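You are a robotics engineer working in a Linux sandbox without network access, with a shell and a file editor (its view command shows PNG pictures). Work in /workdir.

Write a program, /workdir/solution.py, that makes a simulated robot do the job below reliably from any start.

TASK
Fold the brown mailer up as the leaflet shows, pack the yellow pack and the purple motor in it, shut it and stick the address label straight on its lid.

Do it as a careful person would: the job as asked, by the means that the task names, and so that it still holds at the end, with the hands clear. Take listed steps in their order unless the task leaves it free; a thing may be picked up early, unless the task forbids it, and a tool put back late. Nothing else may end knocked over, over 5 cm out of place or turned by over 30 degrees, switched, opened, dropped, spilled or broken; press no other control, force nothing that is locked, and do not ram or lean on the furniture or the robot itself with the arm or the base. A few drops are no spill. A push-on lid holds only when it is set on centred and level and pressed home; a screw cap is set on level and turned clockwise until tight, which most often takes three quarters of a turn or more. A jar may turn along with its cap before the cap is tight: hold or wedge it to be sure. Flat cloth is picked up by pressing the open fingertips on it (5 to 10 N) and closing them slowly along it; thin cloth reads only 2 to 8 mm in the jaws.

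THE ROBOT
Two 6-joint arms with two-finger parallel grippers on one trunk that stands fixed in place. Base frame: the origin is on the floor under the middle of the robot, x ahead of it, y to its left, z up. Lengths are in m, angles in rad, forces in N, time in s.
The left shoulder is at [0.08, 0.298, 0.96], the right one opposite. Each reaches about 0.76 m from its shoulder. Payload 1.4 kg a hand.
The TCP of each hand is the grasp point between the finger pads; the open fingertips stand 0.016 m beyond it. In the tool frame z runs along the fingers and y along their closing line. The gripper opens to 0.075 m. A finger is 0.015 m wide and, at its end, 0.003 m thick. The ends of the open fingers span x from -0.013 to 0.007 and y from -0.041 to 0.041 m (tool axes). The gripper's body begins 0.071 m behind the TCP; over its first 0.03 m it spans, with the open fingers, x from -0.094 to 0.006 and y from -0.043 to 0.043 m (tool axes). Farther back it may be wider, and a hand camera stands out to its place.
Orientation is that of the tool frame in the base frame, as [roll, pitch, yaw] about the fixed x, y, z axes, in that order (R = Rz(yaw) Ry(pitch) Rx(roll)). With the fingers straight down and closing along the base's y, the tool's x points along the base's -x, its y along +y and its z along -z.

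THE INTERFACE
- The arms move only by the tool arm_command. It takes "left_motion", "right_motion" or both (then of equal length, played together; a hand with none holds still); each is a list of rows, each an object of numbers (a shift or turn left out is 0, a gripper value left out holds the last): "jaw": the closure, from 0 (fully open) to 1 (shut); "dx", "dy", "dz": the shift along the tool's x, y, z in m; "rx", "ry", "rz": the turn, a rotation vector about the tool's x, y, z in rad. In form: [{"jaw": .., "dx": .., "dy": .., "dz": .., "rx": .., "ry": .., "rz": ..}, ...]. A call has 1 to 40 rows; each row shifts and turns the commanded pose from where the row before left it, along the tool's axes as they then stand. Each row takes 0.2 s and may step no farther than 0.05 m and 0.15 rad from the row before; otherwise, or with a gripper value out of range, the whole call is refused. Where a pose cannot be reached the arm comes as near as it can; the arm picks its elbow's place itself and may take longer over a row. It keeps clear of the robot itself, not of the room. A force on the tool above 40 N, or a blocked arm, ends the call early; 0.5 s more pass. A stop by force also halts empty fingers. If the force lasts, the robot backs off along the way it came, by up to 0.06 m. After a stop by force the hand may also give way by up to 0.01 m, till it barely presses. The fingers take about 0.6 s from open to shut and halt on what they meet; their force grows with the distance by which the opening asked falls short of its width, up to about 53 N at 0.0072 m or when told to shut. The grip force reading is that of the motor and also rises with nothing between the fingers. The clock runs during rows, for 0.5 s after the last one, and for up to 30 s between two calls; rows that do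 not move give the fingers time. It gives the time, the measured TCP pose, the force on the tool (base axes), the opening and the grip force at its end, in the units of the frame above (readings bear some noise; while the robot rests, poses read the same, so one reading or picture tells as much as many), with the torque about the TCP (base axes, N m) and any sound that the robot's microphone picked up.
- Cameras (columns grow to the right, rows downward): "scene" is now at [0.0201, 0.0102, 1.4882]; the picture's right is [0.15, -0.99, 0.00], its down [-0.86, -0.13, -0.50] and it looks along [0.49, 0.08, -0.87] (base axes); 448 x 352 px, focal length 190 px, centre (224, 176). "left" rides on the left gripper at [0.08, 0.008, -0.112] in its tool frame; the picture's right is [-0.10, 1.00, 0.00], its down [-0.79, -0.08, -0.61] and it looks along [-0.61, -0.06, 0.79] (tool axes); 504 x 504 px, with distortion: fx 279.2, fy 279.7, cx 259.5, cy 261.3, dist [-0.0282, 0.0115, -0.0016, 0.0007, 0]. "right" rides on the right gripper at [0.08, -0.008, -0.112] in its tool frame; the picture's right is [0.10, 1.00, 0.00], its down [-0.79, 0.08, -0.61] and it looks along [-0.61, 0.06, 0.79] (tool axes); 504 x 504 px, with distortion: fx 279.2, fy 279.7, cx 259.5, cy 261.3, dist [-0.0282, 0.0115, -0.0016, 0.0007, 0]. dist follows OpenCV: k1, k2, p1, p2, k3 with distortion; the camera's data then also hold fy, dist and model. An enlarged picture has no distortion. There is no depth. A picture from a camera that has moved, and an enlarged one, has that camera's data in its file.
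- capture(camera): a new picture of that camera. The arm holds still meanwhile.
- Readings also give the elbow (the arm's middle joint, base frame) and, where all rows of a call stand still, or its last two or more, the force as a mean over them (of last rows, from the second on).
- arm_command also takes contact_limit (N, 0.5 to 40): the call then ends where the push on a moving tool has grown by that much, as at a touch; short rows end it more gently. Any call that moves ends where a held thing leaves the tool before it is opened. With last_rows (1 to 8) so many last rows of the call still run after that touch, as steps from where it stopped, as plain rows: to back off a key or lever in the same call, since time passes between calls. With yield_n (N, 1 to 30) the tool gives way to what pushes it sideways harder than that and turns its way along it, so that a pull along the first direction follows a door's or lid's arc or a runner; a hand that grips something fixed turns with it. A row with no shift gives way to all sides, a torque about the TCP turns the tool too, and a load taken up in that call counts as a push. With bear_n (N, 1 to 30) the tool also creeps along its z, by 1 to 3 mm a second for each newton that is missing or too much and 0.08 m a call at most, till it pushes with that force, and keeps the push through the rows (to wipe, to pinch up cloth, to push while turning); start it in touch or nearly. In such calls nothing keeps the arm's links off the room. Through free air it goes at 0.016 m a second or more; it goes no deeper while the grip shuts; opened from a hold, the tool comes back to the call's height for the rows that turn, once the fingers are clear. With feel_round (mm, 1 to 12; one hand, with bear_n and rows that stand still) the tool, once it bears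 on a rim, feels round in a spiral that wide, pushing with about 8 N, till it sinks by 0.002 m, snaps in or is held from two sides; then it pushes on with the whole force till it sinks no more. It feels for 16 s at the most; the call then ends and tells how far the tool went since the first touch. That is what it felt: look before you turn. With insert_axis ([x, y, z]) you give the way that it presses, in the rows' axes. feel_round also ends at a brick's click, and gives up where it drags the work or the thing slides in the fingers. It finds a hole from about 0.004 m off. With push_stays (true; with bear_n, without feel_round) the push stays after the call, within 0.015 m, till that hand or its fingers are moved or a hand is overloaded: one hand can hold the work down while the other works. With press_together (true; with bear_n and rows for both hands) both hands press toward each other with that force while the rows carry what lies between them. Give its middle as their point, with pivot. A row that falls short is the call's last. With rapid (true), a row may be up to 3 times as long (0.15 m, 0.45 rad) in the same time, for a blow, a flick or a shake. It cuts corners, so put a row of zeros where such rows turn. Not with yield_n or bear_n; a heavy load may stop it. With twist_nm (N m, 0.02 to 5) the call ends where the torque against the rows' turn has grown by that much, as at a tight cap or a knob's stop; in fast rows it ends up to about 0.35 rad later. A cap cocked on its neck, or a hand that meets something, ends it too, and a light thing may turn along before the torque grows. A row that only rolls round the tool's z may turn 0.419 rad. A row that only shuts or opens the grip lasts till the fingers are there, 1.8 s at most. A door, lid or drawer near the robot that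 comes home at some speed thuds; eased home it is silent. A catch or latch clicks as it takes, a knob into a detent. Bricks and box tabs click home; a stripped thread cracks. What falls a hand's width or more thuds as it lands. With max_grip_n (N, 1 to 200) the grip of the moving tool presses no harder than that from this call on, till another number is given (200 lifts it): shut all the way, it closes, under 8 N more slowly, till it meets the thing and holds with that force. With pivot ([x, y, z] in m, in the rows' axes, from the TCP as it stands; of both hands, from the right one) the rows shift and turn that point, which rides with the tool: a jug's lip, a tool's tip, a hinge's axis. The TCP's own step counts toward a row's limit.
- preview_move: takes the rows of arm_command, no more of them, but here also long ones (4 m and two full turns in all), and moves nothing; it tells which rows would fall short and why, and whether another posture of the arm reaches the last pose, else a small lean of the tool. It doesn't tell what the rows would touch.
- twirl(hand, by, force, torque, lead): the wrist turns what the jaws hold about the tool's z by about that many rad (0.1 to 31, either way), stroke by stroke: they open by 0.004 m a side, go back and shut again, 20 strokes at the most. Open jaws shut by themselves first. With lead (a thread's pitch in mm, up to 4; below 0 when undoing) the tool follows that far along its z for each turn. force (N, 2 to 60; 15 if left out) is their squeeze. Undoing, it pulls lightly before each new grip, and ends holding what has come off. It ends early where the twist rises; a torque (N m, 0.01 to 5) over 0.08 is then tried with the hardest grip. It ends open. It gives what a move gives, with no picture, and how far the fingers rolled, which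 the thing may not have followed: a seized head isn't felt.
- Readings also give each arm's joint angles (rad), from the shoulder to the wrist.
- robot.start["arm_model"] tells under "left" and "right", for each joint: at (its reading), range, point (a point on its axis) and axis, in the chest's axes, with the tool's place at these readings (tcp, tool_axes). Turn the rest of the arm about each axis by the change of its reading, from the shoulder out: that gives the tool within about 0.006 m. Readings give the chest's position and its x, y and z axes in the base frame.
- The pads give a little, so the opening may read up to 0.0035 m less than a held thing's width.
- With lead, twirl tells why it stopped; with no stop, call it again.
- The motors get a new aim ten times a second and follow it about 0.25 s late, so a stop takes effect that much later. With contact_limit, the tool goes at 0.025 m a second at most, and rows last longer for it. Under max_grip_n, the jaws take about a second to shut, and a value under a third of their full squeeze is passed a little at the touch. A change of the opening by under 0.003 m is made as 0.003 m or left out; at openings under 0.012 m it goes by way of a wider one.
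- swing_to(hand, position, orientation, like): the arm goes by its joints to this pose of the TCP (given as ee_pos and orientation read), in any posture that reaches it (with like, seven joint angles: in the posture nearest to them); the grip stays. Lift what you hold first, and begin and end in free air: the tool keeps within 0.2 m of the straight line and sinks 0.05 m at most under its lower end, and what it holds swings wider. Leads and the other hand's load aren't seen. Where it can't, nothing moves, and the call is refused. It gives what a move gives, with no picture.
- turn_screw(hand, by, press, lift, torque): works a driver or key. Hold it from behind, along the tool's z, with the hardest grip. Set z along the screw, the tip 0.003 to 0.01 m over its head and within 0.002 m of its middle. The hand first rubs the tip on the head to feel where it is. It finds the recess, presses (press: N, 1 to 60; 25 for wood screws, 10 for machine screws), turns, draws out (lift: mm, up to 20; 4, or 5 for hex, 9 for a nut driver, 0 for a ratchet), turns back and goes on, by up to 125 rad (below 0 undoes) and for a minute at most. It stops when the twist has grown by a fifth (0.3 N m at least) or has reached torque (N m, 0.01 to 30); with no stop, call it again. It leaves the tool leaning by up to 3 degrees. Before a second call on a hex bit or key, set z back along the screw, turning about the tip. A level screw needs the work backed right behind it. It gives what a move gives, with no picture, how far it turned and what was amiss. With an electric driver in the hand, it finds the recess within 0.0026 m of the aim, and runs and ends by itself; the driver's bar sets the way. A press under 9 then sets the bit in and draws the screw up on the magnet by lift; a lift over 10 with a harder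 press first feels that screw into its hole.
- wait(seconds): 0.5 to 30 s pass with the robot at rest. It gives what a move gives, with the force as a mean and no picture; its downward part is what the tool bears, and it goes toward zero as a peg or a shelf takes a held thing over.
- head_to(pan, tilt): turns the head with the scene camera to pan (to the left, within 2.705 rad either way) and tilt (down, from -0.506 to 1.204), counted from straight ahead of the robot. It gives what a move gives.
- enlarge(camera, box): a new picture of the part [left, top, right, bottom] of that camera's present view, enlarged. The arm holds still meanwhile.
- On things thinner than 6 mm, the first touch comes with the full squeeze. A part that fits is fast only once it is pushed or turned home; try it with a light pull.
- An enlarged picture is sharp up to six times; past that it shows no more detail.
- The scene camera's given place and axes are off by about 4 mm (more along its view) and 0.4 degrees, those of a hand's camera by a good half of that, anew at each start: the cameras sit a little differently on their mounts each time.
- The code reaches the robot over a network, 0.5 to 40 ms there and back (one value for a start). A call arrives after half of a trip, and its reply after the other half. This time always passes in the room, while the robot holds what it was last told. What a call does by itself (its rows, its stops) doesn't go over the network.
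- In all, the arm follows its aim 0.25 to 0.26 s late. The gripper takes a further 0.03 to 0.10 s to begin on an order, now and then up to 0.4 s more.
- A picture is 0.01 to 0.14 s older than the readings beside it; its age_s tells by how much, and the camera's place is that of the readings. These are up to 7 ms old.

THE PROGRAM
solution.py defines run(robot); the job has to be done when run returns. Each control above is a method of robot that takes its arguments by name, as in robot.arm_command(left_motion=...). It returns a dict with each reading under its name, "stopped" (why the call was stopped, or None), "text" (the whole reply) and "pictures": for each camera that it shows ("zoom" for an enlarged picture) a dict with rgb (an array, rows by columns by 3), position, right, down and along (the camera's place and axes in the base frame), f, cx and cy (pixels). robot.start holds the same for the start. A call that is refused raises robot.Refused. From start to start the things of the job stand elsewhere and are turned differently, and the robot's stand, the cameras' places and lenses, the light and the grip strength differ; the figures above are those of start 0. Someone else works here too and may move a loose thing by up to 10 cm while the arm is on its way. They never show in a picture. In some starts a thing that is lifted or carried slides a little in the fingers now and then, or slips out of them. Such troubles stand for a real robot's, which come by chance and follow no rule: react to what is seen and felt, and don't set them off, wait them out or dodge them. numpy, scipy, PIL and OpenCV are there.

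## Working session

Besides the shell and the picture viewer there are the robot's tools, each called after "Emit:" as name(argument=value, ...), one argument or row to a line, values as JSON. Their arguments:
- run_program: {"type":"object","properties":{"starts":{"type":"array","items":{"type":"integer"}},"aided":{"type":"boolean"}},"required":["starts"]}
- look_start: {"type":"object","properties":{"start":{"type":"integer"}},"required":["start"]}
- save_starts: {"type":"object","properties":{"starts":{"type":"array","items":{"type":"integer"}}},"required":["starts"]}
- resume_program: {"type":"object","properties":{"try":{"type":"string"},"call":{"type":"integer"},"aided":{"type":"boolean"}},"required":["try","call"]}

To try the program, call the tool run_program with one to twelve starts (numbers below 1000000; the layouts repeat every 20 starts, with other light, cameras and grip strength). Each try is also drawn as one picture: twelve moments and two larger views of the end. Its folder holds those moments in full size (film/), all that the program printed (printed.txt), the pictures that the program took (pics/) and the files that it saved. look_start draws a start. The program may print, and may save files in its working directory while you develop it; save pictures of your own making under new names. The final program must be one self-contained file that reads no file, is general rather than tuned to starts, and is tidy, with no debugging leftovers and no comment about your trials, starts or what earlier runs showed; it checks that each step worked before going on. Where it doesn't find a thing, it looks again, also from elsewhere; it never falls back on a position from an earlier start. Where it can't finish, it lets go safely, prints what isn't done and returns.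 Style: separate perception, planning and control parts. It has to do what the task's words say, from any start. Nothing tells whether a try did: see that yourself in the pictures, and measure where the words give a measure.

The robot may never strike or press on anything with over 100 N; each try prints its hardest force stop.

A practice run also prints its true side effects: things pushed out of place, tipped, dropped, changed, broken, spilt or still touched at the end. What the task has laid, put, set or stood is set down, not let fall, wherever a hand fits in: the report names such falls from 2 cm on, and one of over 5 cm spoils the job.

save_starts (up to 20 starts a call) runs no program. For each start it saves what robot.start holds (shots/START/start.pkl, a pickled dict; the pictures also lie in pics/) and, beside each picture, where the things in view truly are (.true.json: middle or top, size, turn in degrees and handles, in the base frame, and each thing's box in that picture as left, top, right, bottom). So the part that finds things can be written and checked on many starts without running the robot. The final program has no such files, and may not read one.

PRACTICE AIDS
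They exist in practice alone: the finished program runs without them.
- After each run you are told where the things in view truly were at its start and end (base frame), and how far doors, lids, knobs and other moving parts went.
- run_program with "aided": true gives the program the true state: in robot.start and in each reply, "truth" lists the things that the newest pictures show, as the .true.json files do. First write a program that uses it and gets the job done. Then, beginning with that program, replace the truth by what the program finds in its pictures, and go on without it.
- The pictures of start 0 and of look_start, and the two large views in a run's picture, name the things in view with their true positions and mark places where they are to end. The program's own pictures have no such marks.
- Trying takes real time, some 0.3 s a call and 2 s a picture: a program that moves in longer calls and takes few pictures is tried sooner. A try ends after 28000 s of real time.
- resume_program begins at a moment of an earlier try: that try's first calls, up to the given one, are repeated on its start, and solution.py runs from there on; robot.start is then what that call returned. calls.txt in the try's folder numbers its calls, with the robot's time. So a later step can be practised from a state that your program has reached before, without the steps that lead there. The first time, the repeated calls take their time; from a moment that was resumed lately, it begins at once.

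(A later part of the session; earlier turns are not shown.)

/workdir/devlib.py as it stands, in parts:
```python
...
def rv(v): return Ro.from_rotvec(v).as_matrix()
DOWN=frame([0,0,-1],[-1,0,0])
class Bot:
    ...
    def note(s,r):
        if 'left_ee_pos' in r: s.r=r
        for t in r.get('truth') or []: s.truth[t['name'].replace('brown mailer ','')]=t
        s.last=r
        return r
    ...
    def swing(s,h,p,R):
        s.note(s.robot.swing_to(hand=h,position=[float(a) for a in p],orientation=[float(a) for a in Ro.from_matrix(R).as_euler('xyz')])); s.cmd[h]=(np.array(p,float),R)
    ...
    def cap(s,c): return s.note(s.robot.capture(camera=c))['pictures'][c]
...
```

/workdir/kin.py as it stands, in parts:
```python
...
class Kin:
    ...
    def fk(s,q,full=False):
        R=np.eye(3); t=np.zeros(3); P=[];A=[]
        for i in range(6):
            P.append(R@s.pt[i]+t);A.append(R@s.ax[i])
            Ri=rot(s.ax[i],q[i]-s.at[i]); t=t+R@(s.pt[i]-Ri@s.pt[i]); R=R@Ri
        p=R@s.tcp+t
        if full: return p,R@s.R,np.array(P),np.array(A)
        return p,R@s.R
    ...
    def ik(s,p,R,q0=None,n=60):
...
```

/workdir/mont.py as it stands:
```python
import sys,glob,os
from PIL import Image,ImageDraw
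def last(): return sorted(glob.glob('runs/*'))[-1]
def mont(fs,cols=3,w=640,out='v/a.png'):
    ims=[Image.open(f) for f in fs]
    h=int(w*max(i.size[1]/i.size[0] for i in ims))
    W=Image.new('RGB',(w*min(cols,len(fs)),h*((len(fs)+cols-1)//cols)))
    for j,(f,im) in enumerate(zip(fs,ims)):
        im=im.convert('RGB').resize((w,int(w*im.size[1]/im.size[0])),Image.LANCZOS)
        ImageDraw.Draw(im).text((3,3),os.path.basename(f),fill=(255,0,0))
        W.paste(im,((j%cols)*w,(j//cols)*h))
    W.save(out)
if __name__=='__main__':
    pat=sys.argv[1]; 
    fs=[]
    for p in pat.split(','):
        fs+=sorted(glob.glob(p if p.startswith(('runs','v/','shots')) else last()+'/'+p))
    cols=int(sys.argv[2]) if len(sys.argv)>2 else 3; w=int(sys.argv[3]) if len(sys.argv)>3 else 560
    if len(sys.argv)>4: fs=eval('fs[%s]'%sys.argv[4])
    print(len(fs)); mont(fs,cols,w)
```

Emit:
run_program(
  starts=[3],
  aided=true,
)

```text
start 3: the program ran to its end; ended at 104 s after 34 calls; force stops 0; side effects: motor mailer back is still touched; picture: runs/011_start3/film.png
truly, at the start (base frame, m): brown mailer middle [0.415, -0.01, 0.75], turned -90.0 degrees; yellow pack middle [0.58, 0.354, 0.762], turned -41.0 degrees; brown mailer inside top [0.419, -0.01, 0.752], turned -90.0 degrees; purple motor middle [0.569, 0.187, 0.767], turned 68.0 degrees; address label middle [0.418, -0.325, 0.824], turned -90.0 degrees; brown mailer left inner wall middle [0.415, 0.177, 0.75], turned to -0.0 degrees (shut 90.0, open 0.0); brown mailer left wall top middle [0.415, 0.142, 0.75], turned to -0.0 degrees (shut 90.0, open 0.0); brown mailer right front ear middle [0.332, -0.113, 0.75], turned to -0.0 degrees (shut 90.0, open 0.0); brown mailer left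 front ear middle [0.332, 0.093, 0.75], turned to -0.0 degrees (shut 90.0, open 0.0); brown mailer left outer wall middle [0.415, 0.106, 0.75], turned to -0.0 degrees (shut 90.0, open 0.0); brown mailer right wall top middle [0.415, -0.162, 0.75], turned to -0.0 degrees (shut 90.0, open 0.0); brown mailer right outer wall middle [0.415, -0.126, 0.75], turned to 0.0 degrees (shut 90.0, open 0.0); brown mailer right inner wall middle [0.415, -0.197, 0.75], turned to -0.0 degrees (shut 90.0, open 0.0); brown mailer front wall middle [0.331, -0.01, 0.75], turned to 0.0 degrees (shut 90.0, open 0.0); brown mailer left back ear middle [0.498, 0.093, 0.75], turned to 0.0 degrees (shut 90.0, open 0.0); brown mailer right back ear middle [0.498, -0.113, 0.75], turned to 0.0 degrees (shut 90.0, open 0.0)
truly, at the end (base frame, m): brown mailer middle [0.434, -0.007, 0.75], turned -91.0 degrees; yellow pack middle [0.58, 0.354, 0.762], turned -41.0 degrees; brown mailer inside top [0.438, -0.007, 0.752], turned -91.0 degrees; purple motor middle [0.569, 0.187, 0.767], turned 68.0 degrees; brown mailer back wall middle [0.518, -0.008, 0.75], turned to -0.0 degrees (shut 90.0, open 0.0); parcel board middle [0.49, -0.01, 0.744], turned -90.0 degrees; brown mailer front wall middle [0.35, -0.005, 0.751], turned to 0.8 degrees (shut 90.0, open 0.0); brown mailer left back ear middle [0.518, 0.095, 0.75], turned to 0.1 degrees (shut 90.0, open 0.0); brown mailer left front ear middle [0.353, 0.097, 0.751], turned to -0.0 degrees (shut 90.0, open 0.0); brown mailer lid middle [0.6, -0.009, 0.75], turned to 0.0 degrees (shut 90.0, open 0.0); brown mailer left lid wing middle [0.602, 0.087, 0.75], turned to 0.0 degrees (shut 90.0, open 0.0); brown mailer left outer wall middle [0.436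, 0.109, 0.751], turned to 0.4 degrees (shut 90.0, open 0.0); brown mailer right back ear middle [0.515, -0.111, 0.75], turned to 0.0 degrees (shut 90.0, open 0.0); brown mailer right front ear middle [0.35, -0.108, 0.751], turned to -0.0 degrees (shut 90.0, open 0.0); brown mailer right lid wing middle [0.599, -0.105, 0.75], turned to 0.0 degrees (shut 90.0, open 0.0); brown mailer left wall top middle [0.436, 0.145, 0.751], turned to -0.0 degrees (shut 90.0, open 0.0)
truly, parts that move: brown mailer left inner wall turns from 90 (shut) to 0 (open) degrees: -0 at the start, -0 to -0 on the way, -0 at the end; brown mailer left wall top turns from 90 (shut) to 0 (open) degrees: -0 at the start, -0 to -0 on the way, -0 at the end; brown mailer right front ear turns from 90 (shut) to 0 (open) degrees: -0 at the start, -0 to -0 on the way, -0 at the end; brown mailer left front ear turns from 90 (shut) to 0 (open) degrees: -0 at the start, -0 to -0 on the way, -0 at the end; brown mailer left outer wall turns from 90 (shut) to 0 (open) degrees: -0 at the start, -0 to 0.7 on the way, 0.4 at the end; brown mailer right wall top turns from 90 (shut) to 0 (open) degrees: -0 at the start, -0 to -0 on the way, -0 at the end; brown mailer right outer wall turns from 90 (shut) to 0 (open) degrees: 0 at the start, 0 to 0 on the way, 0 at the end; brown mailer right inner wall turns from 90 (shut) to 0 (open) degrees: -0 at the start, -0 to -0 on the way, -0 at the end
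 right t 6.6 p [0.4975 0.0175 0.7651] err mm [ 7.5 12.5 53.1] rot [6.9 0.2 0.5] F [ 0.5 -2.8  9.3] open 0.0 
 left t 8.1 p [0.3015 0.0122 0.7966] err mm [ 1.6 -2.8  8.5] rot [-0.4 -1.2  0. ] F [-2.6  0.9  5.4] open 0.0749 
 left t 10.2 p [0.3247 0.0104 0.797 ] err mm [-11.7  -4.6   9.4] rot [ 1.   0.2 -1.8] F [-10.5   1.6  11.4] open 0.0749 
 right t 10.2 p [0.505  0.0199 0.765 ] err mm [30.  14.9 53. ] rot [ 8.3 -5.1 -0.4] F [ 2.6 -1.1  8.7] open 0.0 
 left t 11.3 p [0.326  0.0152 0.7977] err mm [-11.3   0.2  -4.2] rot [ 1.9  1.1 -1.5] F [-4.8  0.4  2.2] open 0.0749 
fw=0.2 [([0.435, -0.007, 0.75], -91.0, 0)]
 left t 12.4 p [0.3285 0.0194 0.8002] err mm [-11.5   4.4 -12.7] rot [ 2.   3.  -1.4] F [-2.7 -0.2 -0.3] open 0.0749 
fw=0.3 [([0.435, -0.007, 0.751], -91.0, 1)]
 left t 13.6 p [0.3299 0.0199 0.8071] err mm [-14.4   4.9 -16. ] rot [ 2.6  3.8 -1.7] F [-5.6 -0.5 -2.2] open 0.0749 
fw=1.3 [([0.435, -0.007, 0.753], -91.0, 3)]
 left t 14.7 p [0.3316 0.0205 0.8152] err mm [-18.5   5.5 -17.2] rot [ 2.8  4.6 -2.1] F [-7.4  1.  -0.1] open 0.0749 
fw=2.6 [([0.435, -0.007, 0.755], -91.0, 5)]
 left t 15.8 p [0.3532 0.016  0.8346] err mm [-4.1  1.  -5.8] rot [ 0.6  1.6 -0.6] F [-0.5  0.   0.2] open 0.0749 
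fw=0.8 [([0.435, -0.007, 0.75], -91.0, 0)]
released fw=0.8 [([0.435, -0.007, 0.75], -91.0, 0)]
5s fw=0.8 [([0.435, -0.007, 0.75], -91.0, 0)]
60 fw=0.8 [([0.435, -0.007, 0.75], -91.0, 0)] [-0.2  1.4 -0.7]
   back fw=0.8 [([0.435, -0.007, 0.75], -91.0, 0)]
   10s fw=0.8 [([0.435, -0.007, 0.75], -91.0, 0)]
90 fw=0.8 [([0.434, -0.007, 0.75], -91.0, 0)] [-0.7  0.5  0.8]
   back fw=0.8 [([0.434, -0.007, 0.75], -91.0, 0)]
   10s fw=0.8 [([0.434, -0.007, 0.75], -91.0, 0)]
110 fw=0.8 [([0.434, -0.007, 0.75], -91.0, 0)] [-0.7  1.   1.7]
   back fw=0.8 [([0.434, -0.007, 0.75], -91.0, 0)]
   10s fw=0.8 [([0.434, -0.007, 0.75], -91.0, 0)]
130 fw=0.8 [([0.434, -0.007, 0.75], -91.0, 0)] [-1.3  1.1  0.6]
   back fw=0.8 [([0.434, -0.007, 0.75], -91.0, 0)]
   10s fw=0.8 [([0.434, -0.007, 0.75], -91.0, 0)]
150 fw=0.8 [([0.434, -0.007, 0.75], -91.0, 0)] [-0.6  0.9 -0.1]
   back fw=0.8 [([0.434, -0.007, 0.75], -91.0, 0)]
   10s fw=0.8 [([0.434, -0.007, 0.75], -91.0, 0)]
 bw=-0.0 fw=0.8 lbe=0.1 lfe=-0.0 llw=0.0 low=0.4 l=0.0 rbe=0.0 rfe=-0.0 rlw=0.0 [([0.434, -0.007, 0.75], -91.0, 0)]
```

```bash
cd /workdir
cat > vis0.py <<'EOF'
import numpy as np, cv2
from scipy.spatial.transform import Rotation as Ro
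from scipy.ndimage import map_coordinates
HALF=[[(0.010,-0.1165),(0.080,-0.1165)],[(0.083,-0.1135),(0.103,-0.1135),(0.1272,-0.099),(0.1272,-0.058)],[(0.130,-0.053),(0.148,-0.053)],[(0.150,-0.049),(0.2182,-0.0455),(0.2182,-0.012)],[(0.2182,0.012),(0.2182,0.0455),(0.150,0.049)],[(0.148,0.053),(0.130,0.053)],[(0.1272,0.058),(0.1272,0.099),(0.103,0.1135)],[(0.128,0.162),(0.128,0.19),(0.0728,0.209)],[(0.068,0.218),(0.067,0.255)],[(0.05,0.275),(0,0.275)]]
def samples(step=0.004):
    P=[];N=[]
    for ch in HALF:
        for a,b in zip(ch[:-1],ch[1:]):
            a=np.array(a);b=np.array(b);L=np.linalg.norm(b-a);n=max(1,int(L/step)); t=(b-a)/L
            for k in range(n):
                p=a+(b-a)*(k+.5)/n
                for s in(1,-1): P.append([s*p[0],p[1],0.0015]);N.append([s*t[1],-t[0],0])
    return np.array(P),np.array(N)
SP,SN=samples()
def proj(p,X):
    x=X[...,0]/X[...,2];y=X[...,1]/X[...,2]
    if 'dist' in p:
        k1,k2,p1,p2,k3=p['dist'];r=np.minimum(x*x+y*y,4);g=1+k1*r+k2*r*r
        x,y=x*g+2*p1*x*y+p2*(r+2*x*x),y*g+p1*(r+2*y*y)+2*p2*x*y
    return np.stack([p['cx']+p['f']*x-0.5,p['cy']+p.get('fy',p['f'])*y-0.5],-1)
def camT(p):
    T=np.eye(4);T[:3,:3]=Ro.from_matrix(np.array([p['right'],p['down'],p['along']]).T).as_matrix();T[:3,3]=p['position'];return T
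def expT(x):
    T=np.eye(4);T[:3,:3]=Ro.from_rotvec(x[3:]).as_matrix();T[:3,3]=x[:3];return T
def logT(T): return np.r_[T[:3,3],Ro.from_matrix(T[:3,:3]).as_rotvec()]
def app(T,P): return P@T[:3,:3].T+T[:3,3]
inv=np.linalg.inv
def boxT(c,yaw): return expT(np.r_[c[0],c[1],0.7505,0,0,np.radians(yaw)])
def fit_flat(p,B,draw=None):
    """B: blank pose in world. returns the corrected camera pose in world"""
    C0=camT(p); im=cv2.GaussianBlur(p['rgb'].astype('f4'),(0,0),0.6)
    rg=(im[...,0]-im[...,1])/(im[...,0]+im[...,1]+10); h,w=rg.shape
    x=np.zeros(6); sig=np.r_[[0.02]*3,[0.08]*3]
    f=lambda x,P: proj(p,app(inv(C0@expT(x))@B,P))
    for L in (36,24,14,8,5,3,3):
        uv=f(x,SP); t=f(x,SP+np.cross([0,0,1],SN)*1e-3)-uv; n=np.c_[t[:,1],-t[:,0]]; n/=np.linalg.norm(n,axis=1)[:,None]
        n*=np.sign(((f(x,SP+SN*1e-3)-uv)*n).sum(1))[:,None]
        s=np.arange(-L-6,L+6.1,0.5); Q=uv[:,None]+n[:,None]*s[:,None]
        red=map_coordinates(im[...,0],[Q[...,1],Q[...,0]],order=1,cval=np.nan); col=map_coordinates(rg,[Q[...,1],Q[...,0]],order=1,cval=np.nan)
        g=np.nan_to_num(red[:,11:-13]-red[:,13:-11]); ok=(col[:,6:-18]>0.035)&(col[:,24:]<-0.05)
        g=g*ok; sc=g*np.exp(-(s[12:-12]/L)**2); k=np.clip(sc.argmax(1),1,g.shape[1]-2); i=np.arange(len(k))
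        a,b,c=g[i,k-1],g[i,k],g[i,k+1]; d=s[12:-12][k]+0.5*np.clip(0.5*(a-c)/(a-2*b+c-1e-6),-1,1)
        m=(b>8)&(app(inv(C0@expT(x))@B,SP)[:,2]>0.03); tgt=uv+n*d[:,None]
        for it in range(4):
            u=f(x,SP[m]); r=((tgt[m]-u)*n[m]).sum(1)
            J=np.stack([((f(x+e*1e-5,SP[m])-u)*n[m]).sum(1)/1e-5 for e in np.eye(6)],1)
            W=1/(1+(r/(L/4))**2)/(L/3)**2
            x=x+np.linalg.solve(J.T@(J*W[:,None])+np.diag(1/sig**2),J.T@(W*r)-x/sig**2)
    if draw is not None:
        o=p['rgb'][...,::-1].copy()
        for q,mm in zip(f(x,SP),m):
            if abs(q).max()<2000: cv2.circle(o,tuple(np.int32(q*16)),12,(255,0,255) if mm else (255,255,0),-1,cv2.LINE_AA,4)
        draw.append(o)
    R=np.full(len(SP),np.nan);R[m]=r
    return C0@expT(x),R
EOF
cat > t1.py <<'EOF'
from vis0 import *
import json,pickle
np.set_printoptions(precision=1,suppress=True,linewidth=200)
ims=[]
for i in range(20):
    T={}
    for c in ['scene','left','right']:
        for t in json.load(open(f'shots/{i}/pics/000_{c}.true.json'))['things']: T[t['name']]=t
    m=T['brown mailer']; B=boxT(m['centre'],m['yaw'])
    s=pickle.load(open(f'shots/{i}/start.pkl','rb'))
    for h in ['left','right']:
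        p=s['pictures'][h]; C,r=fit_flat(p,B,ims)
        E=expT(np.r_[s[h+'_ee_pos'],Ro.from_euler('xyz',s[h+'_orientation']).as_rotvec()])
        Et=C@inv(camT(p))@E
        if np.isfinite(r).sum()>80: print(i,h,np.isfinite(r).sum(),'%.2f'%np.nanmedian(abs(r)),1000*(Et-E)[:3,3],np.degrees(logT(Et@inv(E))[3:]),end=' | ' if h=='left' else '\n')
cv2.imwrite('v/a.png',np.vstack([np.hstack([a[:400] for a in ims[k*4:k*4+4]]) for k in range(2)]))
EOF
python3 t1.py
```

```text
0 left 176 0.15 [ 1.8  2.9 -0.1] [0.9 3.9 2. ] | 0 right 205 0.15 [ 1.3 -6.8 -4.8] [-2.   1.3 -1.4]
1 left 93 0.12 [ 3.6 -6.  -1.2] [-1.7  1.7 -0.3] | 1 right 228 0.13 [-1.3 -5.7 -0.8] [-1.8  1.3 -1. ]
2 left 219 0.18 [ 2.8  0.4 -1.5] [-0.2 -1.5  0.5] | 2 right 198 0.12 [-5.7  7.7 -2.5] [ 0.8 -3.7 -0.5]
3 left 174 0.13 [ 3.8  1.3 -0.3] [0.8 2.2 1.6] | 3 right 245 0.12 [ 0.3 -4.   0.7] [-1.6  1.2 -0.3]
4 left 198 0.12 [ 1.3 -6.3  1.2] [-1.5  3.5  0.1] | 4 right 203 0.16 [ 1.6 -1.7 -5.9] [-2.1 -0.8  2.5]
5 left 230 0.11 [ 1.6 -4.   0.7] [ 0.9 -3.8  0.5] | 5 right 215 0.11 [ 5.  -9.9 -6.1] [-2.5  4.2  0.7]
6 left 111 0.09 [-2.3  9.3  6. ] [ 1.1 -2.9 -1. ] | 6 right 212 0.16 [ 2.4 -2.6  1.3] [-1.7  1.   0.5]
7 left 244 0.16 [-1.4  1.6 -0.2] [ 2.4  0.7 -3.6] | 7 right 213 0.13 [-2.9  3.7 -0.8] [ 0.5 -0.9  0.8]
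8 left 205 0.12 [-2.6 -0.8  0.8] [-1.3  0.7  0.4] | 8 right 221 0.16 [ 2.8 -3.  -2.9] [-2.  -0.5 -1.3]
9 left 261 0.14 [ 1.1  2.  -1.6] [ 0.2 -4.5  0.2] | 9 right 250 0.15 [-10.7  16.1  -1.5] [ 3.  -2.6 -4.9]
10 left 235 0.14 [-0.  -0.6  5. ] [1.5 2.  0.4] | 10 right 197 0.12 [ 3.7 -9.  -1.4] [-2.3  2.1  1.2]
11 left 239 0.10 [ 4.7  2.3 -3.4] [ 2.9  0.7 -5.5] | 11 right 221 0.12 [-0.4 -5.1 -2.5] [-2.9 -0.1 -2.4]
12 left 188 0.12 [ 3.5 -2.1 -2.2] [-0.6  0.3  2.6] | 12 right 250 0.14 [-0.9  7.3 -1.1] [ 0.2 -2.3  5.3]
13 left 89 0.09 [  2.1 -10.3  -2.2] [-0.8  3.6  0. ] | 13 right 231 0.16 [-3.1 -0.5  2. ] [-1.2 -2.4  3.2]
14 left 235 0.14 [ 8.8  5.9 -4.9] [ 3.8 -1.7  0. ] | 15 left 216 0.16 [ 1.1  0.9 -3.5] [ 1.3  0.2 -0.5] | 15 right 211 0.16 [-7.  14.1 -2.6] [ 1.1 -4.3  0.1]
16 left 216 0.13 [ 2.9 -1.6  1.2] [ 1.   2.9 -1. ] | 16 right 234 0.13 [-2.   4.9 -1.1] [-0.6 -1.3  0.5]
17 left 239 0.11 [ -0.3 -11.7  -3.7] [-2.5 -6.1 -1.3] | 17 right 201 0.13 [-3.1 -0.8  1.6] [ 0.9  0.8 -3.8]
18 left 242 0.13 [-3.  -0.6 -0.3] [ 0.4 -1.2 -3.4] | 18 right 239 0.20 [-0.1  3.8 -2.8] [-0.7 -2.5 -3.1]
19 left 252 0.11 [ 1.4 -3.  -3.7] [-0.2 -1.7 -1. ] | 19 right 216 0.15 [  2.8 -10.4  -2.5] [-3.7  1.9  0.7]
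```

```bash
cd /workdir; cat > solution.py <<'EOF'
exec(open('/workdir/devlib.py').read())
def run(robot):
    b=Bot(robot); rng=np.random.default_rng(1)
    m=b.truth['brown mailer']; c=np.array(m['centre']); data=[]
    park={'left':[0.2,0.55,0.95],'right':[0.2,-0.5,0.95]}
    b.swing('right',park['right'],DOWN)
    for h in H:
        K=Kin(robot.start,h); n=0
        cand=[]
        while len(cand)<26:
            yaw=rng.uniform(-2.6,2.6); t=rng.uniform(0,1.0); az=rng.uniform(-np.pi,np.pi)
            R=rv([t*np.cos(az),t*np.sin(az),0])@rv([0,0,yaw])@DOWN
            p=c+np.r_[rng.uniform(-0.1,0.12),rng.uniform(-0.15,0.15),rng.uniform(0.07,0.16)]
            cam=p+R@[0.08,0,-0.112]; al=R@[-0.45,0,0.89]
            if al[2]>-0.5 or cam[2]<0.87: continue
            hit=cam-al*(cam[2]-0.75)/al[2]
            if np.linalg.norm(hit-c-[0.03,0,0])>0.09: continue
            q,e=K.ik(p,R)
            if e>1e-4 or (q<K.rng[:,0]+0.12).any() or (q>K.rng[:,1]-0.12).any(): continue
            cand.append((q,p,R))
        q=K.at
        while cand:
            k=np.argmin([np.linalg.norm(a[0]-q) for a in cand]); q,p,R=cand.pop(k)
            try: b.swing(h,p,R)
            except robot.Refused as e: continue
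            b.note(robot.arm_command(**{h+'_motion':[{}]}))
            r=b.r; pic=b.cap(h)
            data.append(dict(h=h,pic=pic,cmd=(p,R),qc=q,**{k:r[h+'_'+k] for k in ['ee_pos','orientation','joint angles','wrist_force','moment']}))
        b.swing(h,park[h],DOWN)
    pickle.dump((robot.start,b.truth,data),open('cal.pkl','wb'))
EOF
```

```text
(no output)
```

Emit:
run_program(
  starts=[3,9],
  aided=true,
)

```text
start 3: the program ran to its end; ended at 95 s after 159 calls; force stops 0; side effects: none; picture: runs/012_start3/film.png
truly, at the start (base frame, m): brown mailer middle [0.415, -0.01, 0.75], turned -90.0 degrees; yellow pack middle [0.58, 0.354, 0.762], turned -41.0 degrees; brown mailer inside top [0.419, -0.01, 0.752], turned -90.0 degrees; purple motor middle [0.569, 0.187, 0.767], turned 68.0 degrees; address label middle [0.418, -0.325, 0.824], turned -90.0 degrees; brown mailer left inner wall middle [0.415, 0.177, 0.75], turned to -0.0 degrees (shut 90.0, open 0.0); brown mailer left wall top middle [0.415, 0.142, 0.75], turned to -0.0 degrees (shut 90.0, open 0.0); brown mailer right front ear middle [0.332, -0.113, 0.75], turned to -0.0 degrees (shut 90.0, open 0.0); brown mailer left front ear middle [0.332, 0.093, 0.75], turned to -0.0 degrees (shut 90.0, open 0.0); brown mailer left outer wall middle [0.415, 0.106, 0.75], turned to -0.0 degrees (shut 90.0, open 0.0); brown mailer right wall top middle [0.415, -0.162, 0.75], turned to -0.0 degrees (shut 90.0, open 0.0); brown mailer right outer wall middle [0.415, -0.126, 0.75], turned to 0.0 degrees (shut 90.0, open 0.0); brown mailer right inner wall middle [0.415, -0.197, 0.75], turned to -0.0 degrees (shut 90.0, open 0.0); brown mailer front wall middle [0.331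, -0.01, 0.75], turned to 0.0 degrees (shut 90.0, open 0.0); brown mailer left back ear middle [0.498, 0.093, 0.75], turned to 0.0 degrees (shut 90.0, open 0.0); brown mailer right back ear middle [0.498, -0.113, 0.75], turned to 0.0 degrees (shut 90.0, open 0.0)
truly, at the end (base frame, m): brown mailer middle [0.415, -0.01, 0.75], turned -90.0 degrees; yellow pack middle [0.58, 0.354, 0.762], turned -41.0 degrees; brown mailer inside top [0.419, -0.01, 0.752], turned -90.0 degrees; purple motor middle [0.569, 0.187, 0.767], turned 68.0 degrees; address label middle [0.418, -0.325, 0.824], turned -90.0 degrees; label feeder middle [0.461, -0.325, 0.786], turned -90.0 degrees; brown mailer right inner wall middle [0.415, -0.197, 0.75], turned to -0.0 degrees (shut 90.0, open 0.0); brown mailer right wall top middle [0.415, -0.162, 0.75], turned to -0.0 degrees (shut 90.0, open 0.0); brown mailer right front ear middle [0.332, -0.113, 0.75], turned to -0.0 degrees (shut 90.0, open 0.0)
truly, parts that move: brown mailer left inner wall turns from 90 (shut) to 0 (open) degrees: -0 at the start, -0 to -0 on the way, -0 at the end; brown mailer left wall top turns from 90 (shut) to 0 (open) degrees: -0 at the start, -0 to -0 on the way, -0 at the end; brown mailer right front ear turns from 90 (shut) to 0 (open) degrees: -0 at the start, -0 to -0 on the way, -0 at the end; brown mailer left front ear turns from 90 (shut) to 0 (open) degrees: -0 at the start, -0 to -0 on the way, -0 at the end; brown mailer left outer wall turns from 90 (shut) to 0 (open) degrees: -0 at the start, -0 to -0 on the way, -0 at the end; brown mailer right wall top turns from 90 (shut) to 0 (open) degrees: -0 at the start, -0 to -0 on the way, -0 at the end; brown mailer right outer wall turns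 from 90 (shut) to 0 (open) degrees: 0 at the start, 0 to 0 on the way, 0 at the end; brown mailer right inner wall turns from 90 (shut) to 0 (open) degrees: -0 at the start, -0 to -0 on the way, -0 at the end

start 9: the program ran to its end; ended at 96 s after 159 calls; force stops 0; side effects: none; picture: runs/012_start9/film.png
truly, at the start (base frame, m): brown mailer middle [0.363, 0.134, 0.75], turned -89.0 degrees; yellow pack middle [0.534, 0.344, 0.762], turned -34.0 degrees; brown mailer inside top [0.367, 0.134, 0.752], turned -89.0 degrees; purple motor middle [0.433, 0.469, 0.767], turned 104.0 degrees; address label middle [0.368, -0.181, 0.824], turned -89.0 degrees; brown mailer right front ear middle [0.281, 0.03, 0.75], turned to -0.0 degrees (shut 90.0, open 0.0); brown mailer right outer wall middle [0.364, 0.018, 0.75], turned to 0.0 degrees (shut 90.0, open 0.0); brown mailer front wall middle [0.279, 0.133, 0.75], turned to 0.0 degrees (shut 90.0, open 0.0); brown mailer right wall top middle [0.364, -0.018, 0.75], turned to -0.0 degrees (shut 90.0, open 0.0); brown mailer right inner wall middle [0.364, -0.053, 0.75], turned to -0.0 degrees (shut 90.0, open 0.0); brown mailer left front ear middle [0.279, 0.235, 0.75], turned to -0.0 degrees (shut 90.0, open 0.0); brown mailer left wall top middle [0.361, 0.285, 0.75], turned to -0.0 degrees (shut 90.0, open 0.0); brown mailer left outer wall middle [0.362, 0.25, 0.75], turned to -0.0 degrees (shut 90.0, open 0.0); brown mailer left inner wall middle [0.361, 0.32, 0.75], turned to -0.0 degrees (shut 90.0, open 0.0); brown mailer right back ear middle [0.446, 0.032, 0.75], turned to 0.0 degrees (shut 90.0, open 0.0); parcel board middle [0.438, 0.134, 0.744], turned -89.0 degrees
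truly, at the end (base frame, m): brown mailer middle [0.363, 0.134, 0.75], turned -89.0 degrees; yellow pack middle [0.534, 0.344, 0.762], turned -34.0 degrees; brown mailer inside top [0.367, 0.134, 0.752], turned -89.0 degrees; purple motor middle [0.433, 0.469, 0.767], turned 104.0 degrees; address label middle [0.368, -0.181, 0.824], turned -89.0 degrees; brown mailer left inner wall middle [0.361, 0.32, 0.75], turned to -0.0 degrees (shut 90.0, open 0.0); model lighthouse middle [0.54, -0.61, 0.866], turned -90.0 degrees; brown mailer left wall top middle [0.361, 0.285, 0.75], turned to -0.0 degrees (shut 90.0, open 0.0); teal platter middle [0.54, -0.61, 0.814], turned -90.0 degrees; brown mailer left front ear middle [0.279, 0.235, 0.75], turned to -0.0 degrees (shut 90.0, open 0.0); brown mailer left outer wall middle [0.362, 0.25, 0.75], turned to -0.0 degrees (shut 90.0, open 0.0); label feeder middle [0.411, -0.181, 0.786], turned -89.0 degrees
truly, parts that move: brown mailer right front ear turns from 90 (shut) to 0 (open) degrees: -0 at the start, -0 to -0 on the way, -0 at the end; brown mailer right outer wall turns from 90 (shut) to 0 (open) degrees: 0 at the start, 0 to 0 on the way, 0 at the end; brown mailer front wall turns from 90 (shut) to 0 (open) degrees: 0 at the start, 0 to 0 on the way, 0 at the end; brown mailer right wall top turns from 90 (shut) to 0 (open) degrees: -0 at the start, -0 to -0 on the way, -0 at the end; brown mailer right inner wall turns from 90 (shut) to 0 (open) degrees: -0 at the start, -0 to -0 on the way, -0 at the end; brown mailer left front ear turns from 90 (shut) to 0 (open) degrees: -0 at the start, -0 to -0 on the way, -0 at the end; brown mailer left wall top turns from 90 (shut) to 0 (open) degrees: -0 at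 the start, -0 to -0 on the way, -0 at the end; brown mailer left outer wall turns from 90 (shut) to 0 (open) degrees: -0 at the start, -0 to -0 on the way, -0 at the end
```

```bash
cd /workdir; cat > t2.py <<'EOF'
from vis0 import *
from kin import *
import pickle,sys
from scipy.optimize import least_squares
np.set_printoptions(precision=2,suppress=True,linewidth=200)
IX=[0,1,3,4,5,6]
MASS=[0,1.4,1.0,0.45,0.4,0.75]
def grav(K,q):
    p,R,P,A=K.fk(q,True)
    com=[P[0],(P[1]+P[2])/2,(P[2]+P[3])/2,(P[3]+P[4])/2,P[5],p+R@[-0.044,0,-0.09]]
    return np.array([sum(A[j]@np.cross(com[i]-P[j],[0,0,-9.81*MASS[i]]) for i in range(j,6)) for j in range(6)])
for run in ['012_start3','012_start9']:
    start,truth,data=pickle.load(open(f'runs/{run}/cal.pkl','rb'))
    m=truth['brown mailer']; B=boxT(m['centre'],m['yaw'])
    for h in ['left','right']:
        K=Kin(start,h); D=[]
        for d in data:
            if d['h']!=h: continue
            C,r=fit_flat(d['pic'],B)
            if np.isfinite(r).sum()<110 or np.nanmedian(abs(r))>0.3: continue
            q=np.array(d['joint angles'])[IX]; E=expT(np.r_[d['ee_pos'],Ro.from_euler('xyz',d['orientation']).as_rotvec()])
            Et=C@inv(camT(d['pic']))@E
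            p,R=K.fk(q); D.append((q,E,Et,grav(K,q),np.linalg.norm(p-E[:3,3]),d['qc']))
        def T(q):
            p,R=K.fk(q); X=np.eye(4);X[:3,:3]=R;X[:3,3]=p;return X
        def res(x,mode):
            out=[]
            for q,E,Et,g,_,qc in D:
                dq=x[:6].copy()
                if mode>=1: dq+=x[18:24]*g
                if mode>=2: dq+=x[24:30]*np.tanh(g/0.05)
                if mode>=3: dq+=x[30:36]*(q-q.mean()*0)
                P=expT(x[6:12])@T(q+dq)@inv(T(q))@E@expT(x[12:18])
                out+=[(P-Et)[:3,3]*1000,np.degrees(logT(P@inv(Et))[3:])*3]
            return np.r_[np.concatenate(out),x/np.r_[[0.05]*6,[0.001]*3,[0.01]*3,[0.002]*3,[0.005]*3,[0.02]*18]]
        print(run,h,len(D),'fk err',max(d[4] for d in D),'raw',np.sqrt((res(np.zeros(36),0)[:-36].reshape(-1,6)**2).mean(0)))
        for mode in range(4):
            s=least_squares(res,np.zeros(36),args=(mode,),x_scale=0.01,loss='soft_l1'); x=s.x
            print('  ',mode,'rms',np.sqrt((s.fun[:-36].reshape(-1,6)**2).mean(0)),'off',np.degrees(x[:6]),'mount',1000*x[12:15],np.degrees(x[15:18]),*[np.degrees(x[18+6*k:24+6*k]) for k in range(mode)])
EOF
python3 t2.py
```

```text
012_start3 left 22 fk err 0.0010894750459412563 raw [3.59 8.15 5.85 6.05 6.76 3.84]
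   0 rms [0.74 0.58 0.72 0.39 0.45 0.42] off [-3.59  1.02  0.26  2.14 -0.22  1.17] mount [-2.95 -2.18 -0.19] [-0.16 -0.2   0.01]
   1 rms [0.66 0.53 0.65 0.29 0.35 0.4 ] off [-4.53  0.94 -0.6   2.16 -0.19  1.22] mount [-3.06 -2.01  0.41] [-0.16 -0.17  0.01] [0.   0.03 0.17 0.27 0.69 0.  ]
   2 rms [0.62 0.45 0.67 0.31 0.33 0.39] off [-4.79  0.84 -0.43  2.15 -0.16  1.24] mount [-2.94 -2.05  0.43] [-0.14 -0.14  0.01] [-0.    0.03  0.15  0.29  0.27  0.  ] [ 0.    0.13 -0.07  0.01  0.2   0.01]
   3 rms [0.65 0.43 0.69 0.3  0.29 0.38] off [-5.19  0.59 -0.21  2.66  0.17  1.19] mount [-2.91 -2.12  0.84] [-0.14 -0.13  0.01] [ 0.    0.06  0.15  0.08  0.1  -0.  ] [-0.    0.09 -0.03 -0.02  0.19 -0.  ] [ 0.19 -0.17 -0.1  -0.36 -0.2  -0.07]
012_start3 right 21 fk err 0.0008923555693651625 raw [2.17 7.36 2.98 5.93 3.55 0.89]
   0 rms [0.89 0.66 0.62 0.35 0.69 0.44] off [-2.63  0.77  0.48  1.22  0.37  0.04] mount [ 0.66  0.45 -2.64] [ 0.17 -0.12 -0.01]
   1 rms [0.74 0.66 0.51 0.27 0.41 0.46] off [-3.77  0.73  0.17  1.35  0.43  0.08] mount [ 0.76  0.56 -1.48] [ 0.1  -0.04 -0.01] [ 0.    0.03  0.01  0.52  0.85 -0.  ]
   2 rms [0.72 0.64 0.52 0.27 0.34 0.46] off [-3.7   0.65  0.23  1.28  0.42  0.09] mount [ 0.69  0.55 -1.45] [ 0.1  -0.06 -0.01] [-0.    0.03  0.    0.37  0.76 -0.  ] [-0.    0.1   0.04  0.16  0.01 -0.01]
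   3 rms [0.69 0.66 0.49 0.27 0.34 0.42] off [-3.91  0.55  0.48  0.93  0.68  0.1 ] mount [ 0.73  0.55 -1.15] [ 0.1  -0.05 -0.01] [-0.    0.02 -0.04  0.63  0.47 -0.  ] [ 0.    0.09  0.08  0.15  0.01 -0.01] [ 0.16  0.15  0.05  0.27 -0.17 -0.05]
012_start9 left 19 fk err 0.0008300397280469654 raw [ 3.39  6.22  4.68  4.56 13.01  0.97]
   0 rms [0.64 0.75 0.41 0.4  0.52 0.51] off [ 1.6   0.05  0.24 -4.33  0.66  0.19] mount [-1.93  0.43  0.71] [ 0.06 -0.12 -0.01]
   1 rms [0.6  0.7  0.39 0.22 0.34 0.49] off [ 0.8  -0.31  0.45 -4.1   0.54  0.23] mount [-1.85  0.67  1.97] [ 0.03 -0.05 -0.01] [-0.    0.04 -0.05  0.59  0.72 -0.  ]
   2 rms [0.57 0.65 0.4  0.23 0.28 0.48] off [ 0.74 -0.24  0.33 -4.03  0.53  0.24] mount [-1.78  0.7   2.06] [ 0.02 -0.03 -0.01] [ 0.    0.04 -0.05  0.34  0.53 -0.  ] [-0.   -0.04  0.05  0.12  0.09 -0.  ]
   3 rms [0.51 0.68 0.39 0.23 0.25 0.47] off [ 0.7  -0.08  1.14 -4.3   0.8   0.24] mount [-1.7   0.67  1.47] [ 0.02 -0.03 -0.01] [-0.    0.01 -0.11  0.52  0.19 -0.  ] [ 0.   -0.01  0.17  0.13  0.1  -0.  ] [-0.01  0.01 -0.24  0.1  -0.18 -0.04]
012_start9 right 26 fk err 0.0008574315171229398 raw [10.82  8.84  6.52 11.95  4.3  12.21]
   0 rms [1.84 0.75 0.81 0.6  0.57 0.42] off [-0.14  1.82  0.02 -5.05 -0.78  4.73] mount [ 4.47 -1.09 -4.88] [ 0.1  -0.02  0.04]
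   1 rms [1.81 0.67 0.66 0.28 0.46 0.42] off [-0.53  0.12  0.35 -4.83 -0.72  4.75] mount [ 4.5  -1.11 -3.67] [0.14 0.02 0.04] [-0.    0.1   0.02  0.3   1.1  -0.  ]
   2 rms [1.82 0.67 0.65 0.28 0.45 0.43] off [-0.54  0.11  0.32 -4.86 -0.72  4.75] mount [ 4.5  -1.1  -3.66] [0.14 0.02 0.04] [ 0.    0.1   0.02  0.29  0.94 -0.  ] [-0.    0.02  0.05  0.03  0.05 -0.02]
   3 rms [1.73 0.64 0.51 0.29 0.45 0.48] off [-1.01  0.44  0.7  -4.27 -0.03  4.76] mount [ 4.52 -1.01 -2.91] [0.15 0.03 0.04] [ 0.   -0.03  0.15 -0.31  0.32 -0.  ] [-0.    0.07  0.11  0.18  0.01 -0.03] [ 0.38  0.58 -0.39 -0.77 -0.46 -0.01]
```

```bash
cd /workdir; cat > t3.py <<'EOF'
exec(open('t2.py').read().split('for run in')[0])
for run in ['012_start3','012_start9']:
    start,truth,data=pickle.load(open(f'runs/{run}/cal.pkl','rb'))
    m=truth['brown mailer']; B=boxT(m['centre'],m['yaw'])
    D=[];Ks={h:Kin(start,h) for h in ['left','right']}
    for d in data:
        K=Ks[d['h']]
        C,r=fit_flat(d['pic'],B)
        if np.isfinite(r).sum()<110 or np.nanmedian(abs(r))>0.3: continue
        q=np.array(d['joint angles'])[IX]; E=expT(np.r_[d['ee_pos'],Ro.from_euler('xyz',d['orientation']).as_rotvec()])
        Et=C@inv(camT(d['pic']))@E
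        D.append((d['h'],q,E,Et,grav(K,q)))
    def T(K,q):
        p,R=K.fk(q); X=np.eye(4);X[:3,:3]=R;X[:3,3]=p;return X
    def res(x,mode):
        out=[]; Bn=B@expT(np.r_[x[0],x[1],x[2],0,0,x[3]])@inv(B)
        for h,q,E,Et,g in D:
            y=x[4:28] if h=='left' else x[28:52]; K=Ks[h]
            dq=y[:6]+(x[52:58]*g if mode else 0)
            P=expT(np.r_[y[12:15]*(mode>1),0,0,0])@T(K,q+dq)@inv(T(K,q))@E@expT(y[6:12]); Q=Bn@Et
            out+=[(P-Q)[:3,3]*1000,np.degrees(logT(P@inv(Q))[3:])*3]
        sg=np.r_[[0.05]*6,[0.003]*3,[0.005]*3,[0.003]*12]
        return np.r_[np.concatenate(out),x/np.r_[0.001,0.001,0.0003,0.01,sg,sg,[0.02]*6]]
    for mode in range(3):
        s=least_squares(res,np.zeros(58),args=(mode,),x_scale=0.01); x=s.x
        print(run,mode,'rms',np.sqrt((s.fun[:-58].reshape(-1,6)**2).mean(0)),'blank',x[:3]*1000,np.degrees(x[3]),'flex',np.degrees(x[52:]))
        for y in x[4:28],x[28:52]: print('     off',np.degrees(y[:6]),'mount',1000*y[6:9],np.degrees(y[9:12]),'base',1000*y[12:15])
ims=[]
for i in [3,9]:
    s=pickle.load(open(f'shots/{i}/start.pkl','rb'))
    for h in ['left','right']:
        p=s['pictures'][h]; E=expT(np.r_[s[h+'_ee_pos'],Ro.from_euler('xyz',s[h+'_orientation']).as_rotvec()])
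        for sy in(-1,1):
            P=np.array([[x,sy*y,z] for x,y,z in [(0.006,0.0375,0.016),(0.006,0.0405,0.016),(0,0.0375,0.016),(-0.006,0.0375,0.016),(0.006,0.0375,0),(0.006,0.0375,-0.016)]])
            uv=proj(p,app(inv(camT(p))@E,P)); u,v=np.int32(uv[0])
            im=cv2.resize(p['rgb'][v-20:v+50,u-25:u+25,::-1],None,fx=5,fy=5,interpolation=cv2.INTER_CUBIC)
            im=np.uint8(255*(im/255.)**0.6)
            for q in uv: cv2.circle(im,tuple(np.int32((q-[u-25,v-20]+.5)*5)),2,(0,0,255),-1)
            ims.append(im)
cv2.imwrite('v/a.png',np.hstack(ims))
EOF
python3 t3.py
```

```text
012_start3 0 rms [0.97 0.87 1.18 0.63 0.69 0.56] blank [-0.57 -6.22 -0.18] 0.14739309530562722 flex [0. 0. 0. 0. 0. 0.]
     off [-0.74  0.87 -0.3   2.51  0.02  0.77] mount [-3.01 -2.42  0.14] [-0.24 -0.1   0.01] base [-0. -0.  0.]
     off [-0.19  0.56  0.25  1.33  0.58 -0.15] mount [ 0.74  0.78 -2.61] [ 0.21 -0.09 -0.01] base [0. 0. 0.]
012_start3 1 rms [0.86 0.87 1.15 0.64 0.53 0.57] blank [-0.83 -6.01 -0.07] 0.19492893100085146 flex [ 0.    0.04  0.04  0.54  0.09 -0.  ]
     off [-0.76  0.3  -0.56  2.48  0.07  0.8 ] mount [-3.25 -2.37  0.95] [-0.22 -0.11  0.  ] base [ 0. -0. -0.]
     off [-0.19  0.06 -0.14  1.38  0.61 -0.2 ] mount [ 0.74  0.96 -1.67] [ 0.17 -0.05 -0.01] base [-0. -0.  0.]
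012_start3 2 rms [0.75 0.75 1.12 0.58 0.55 0.55] blank [-0.08 -1.55 -0.  ] 0.11674089093135212 flex [ 0.    0.06  0.09  0.47  0.21 -0.  ]
     off [-0.36  0.01 -0.24  2.16  0.12  1.09] mount [-3.25 -2.42  0.75] [-0.19 -0.12  0.  ] base [7.48 0.77 1.09]
     off [ 0.06 -0.3  -0.11  1.43  0.67  0.09] mount [ 0.8   0.98 -2.14] [ 0.13 -0.07 -0.01] base [ 6.44 -1.45 -0.9 ]
012_start9 0 rms [1.37 1.07 1.59 0.51 0.63 0.63] blank [-1.84 13.51 -0.32] 0.03704285445124744 flex [0. 0. 0. 0. 0. 0.]
     off [-0.08 -1.13  1.58 -4.84  0.81  0.11] mount [-2.16  0.53 -1.18] [ 0.03 -0.14 -0.  ] base [-0. -0. -0.]
     off [ 0.02  0.57  0.68 -5.04 -0.16  4.51] mount [ 5.3  -0.78 -6.65] [ 0.14 -0.09  0.05] base [0. 0. 0.]
012_start9 1 rms [1.36 1.06 1.15 0.58 0.79 0.63] blank [-1.31 11.33  0.15] 0.0905561614104538 flex [-0.    0.13  0.04  0.2   0.75 -0.  ]
     off [ 0.13 -2.88  1.92 -4.87  0.77  0.38] mount [-2.15  0.8  -0.54] [ 0.1  -0.02 -0.01] base [ 0.  0. -0.]
     off [ 0.18 -1.56  1.11 -5.08 -0.16  4.6 ] mount [ 5.25 -0.92 -5.13] [ 0.17 -0.07  0.06] base [0. 0. 0.]
012_start9 2 rms [1.28 0.87 1.05 0.47 0.61 0.61] blank [-0.5   2.62 -0.01] 0.27708002571163015 flex [-0.    0.09  0.01  0.3   0.49 -0.  ]
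     off [-0.28 -1.89  0.72 -4.21  0.77  0.17] mount [-2.03  0.59  1.01] [ 0.08 -0.03 -0.  ] base [-13.77  -1.62  -0.42]
     off [ 0.23 -0.59  0.62 -5.1  -0.19  4.48] mount [ 5.18 -0.93 -4.83] [ 0.19 -0.05  0.06] base [-9.75 -3.26  1.13]
```

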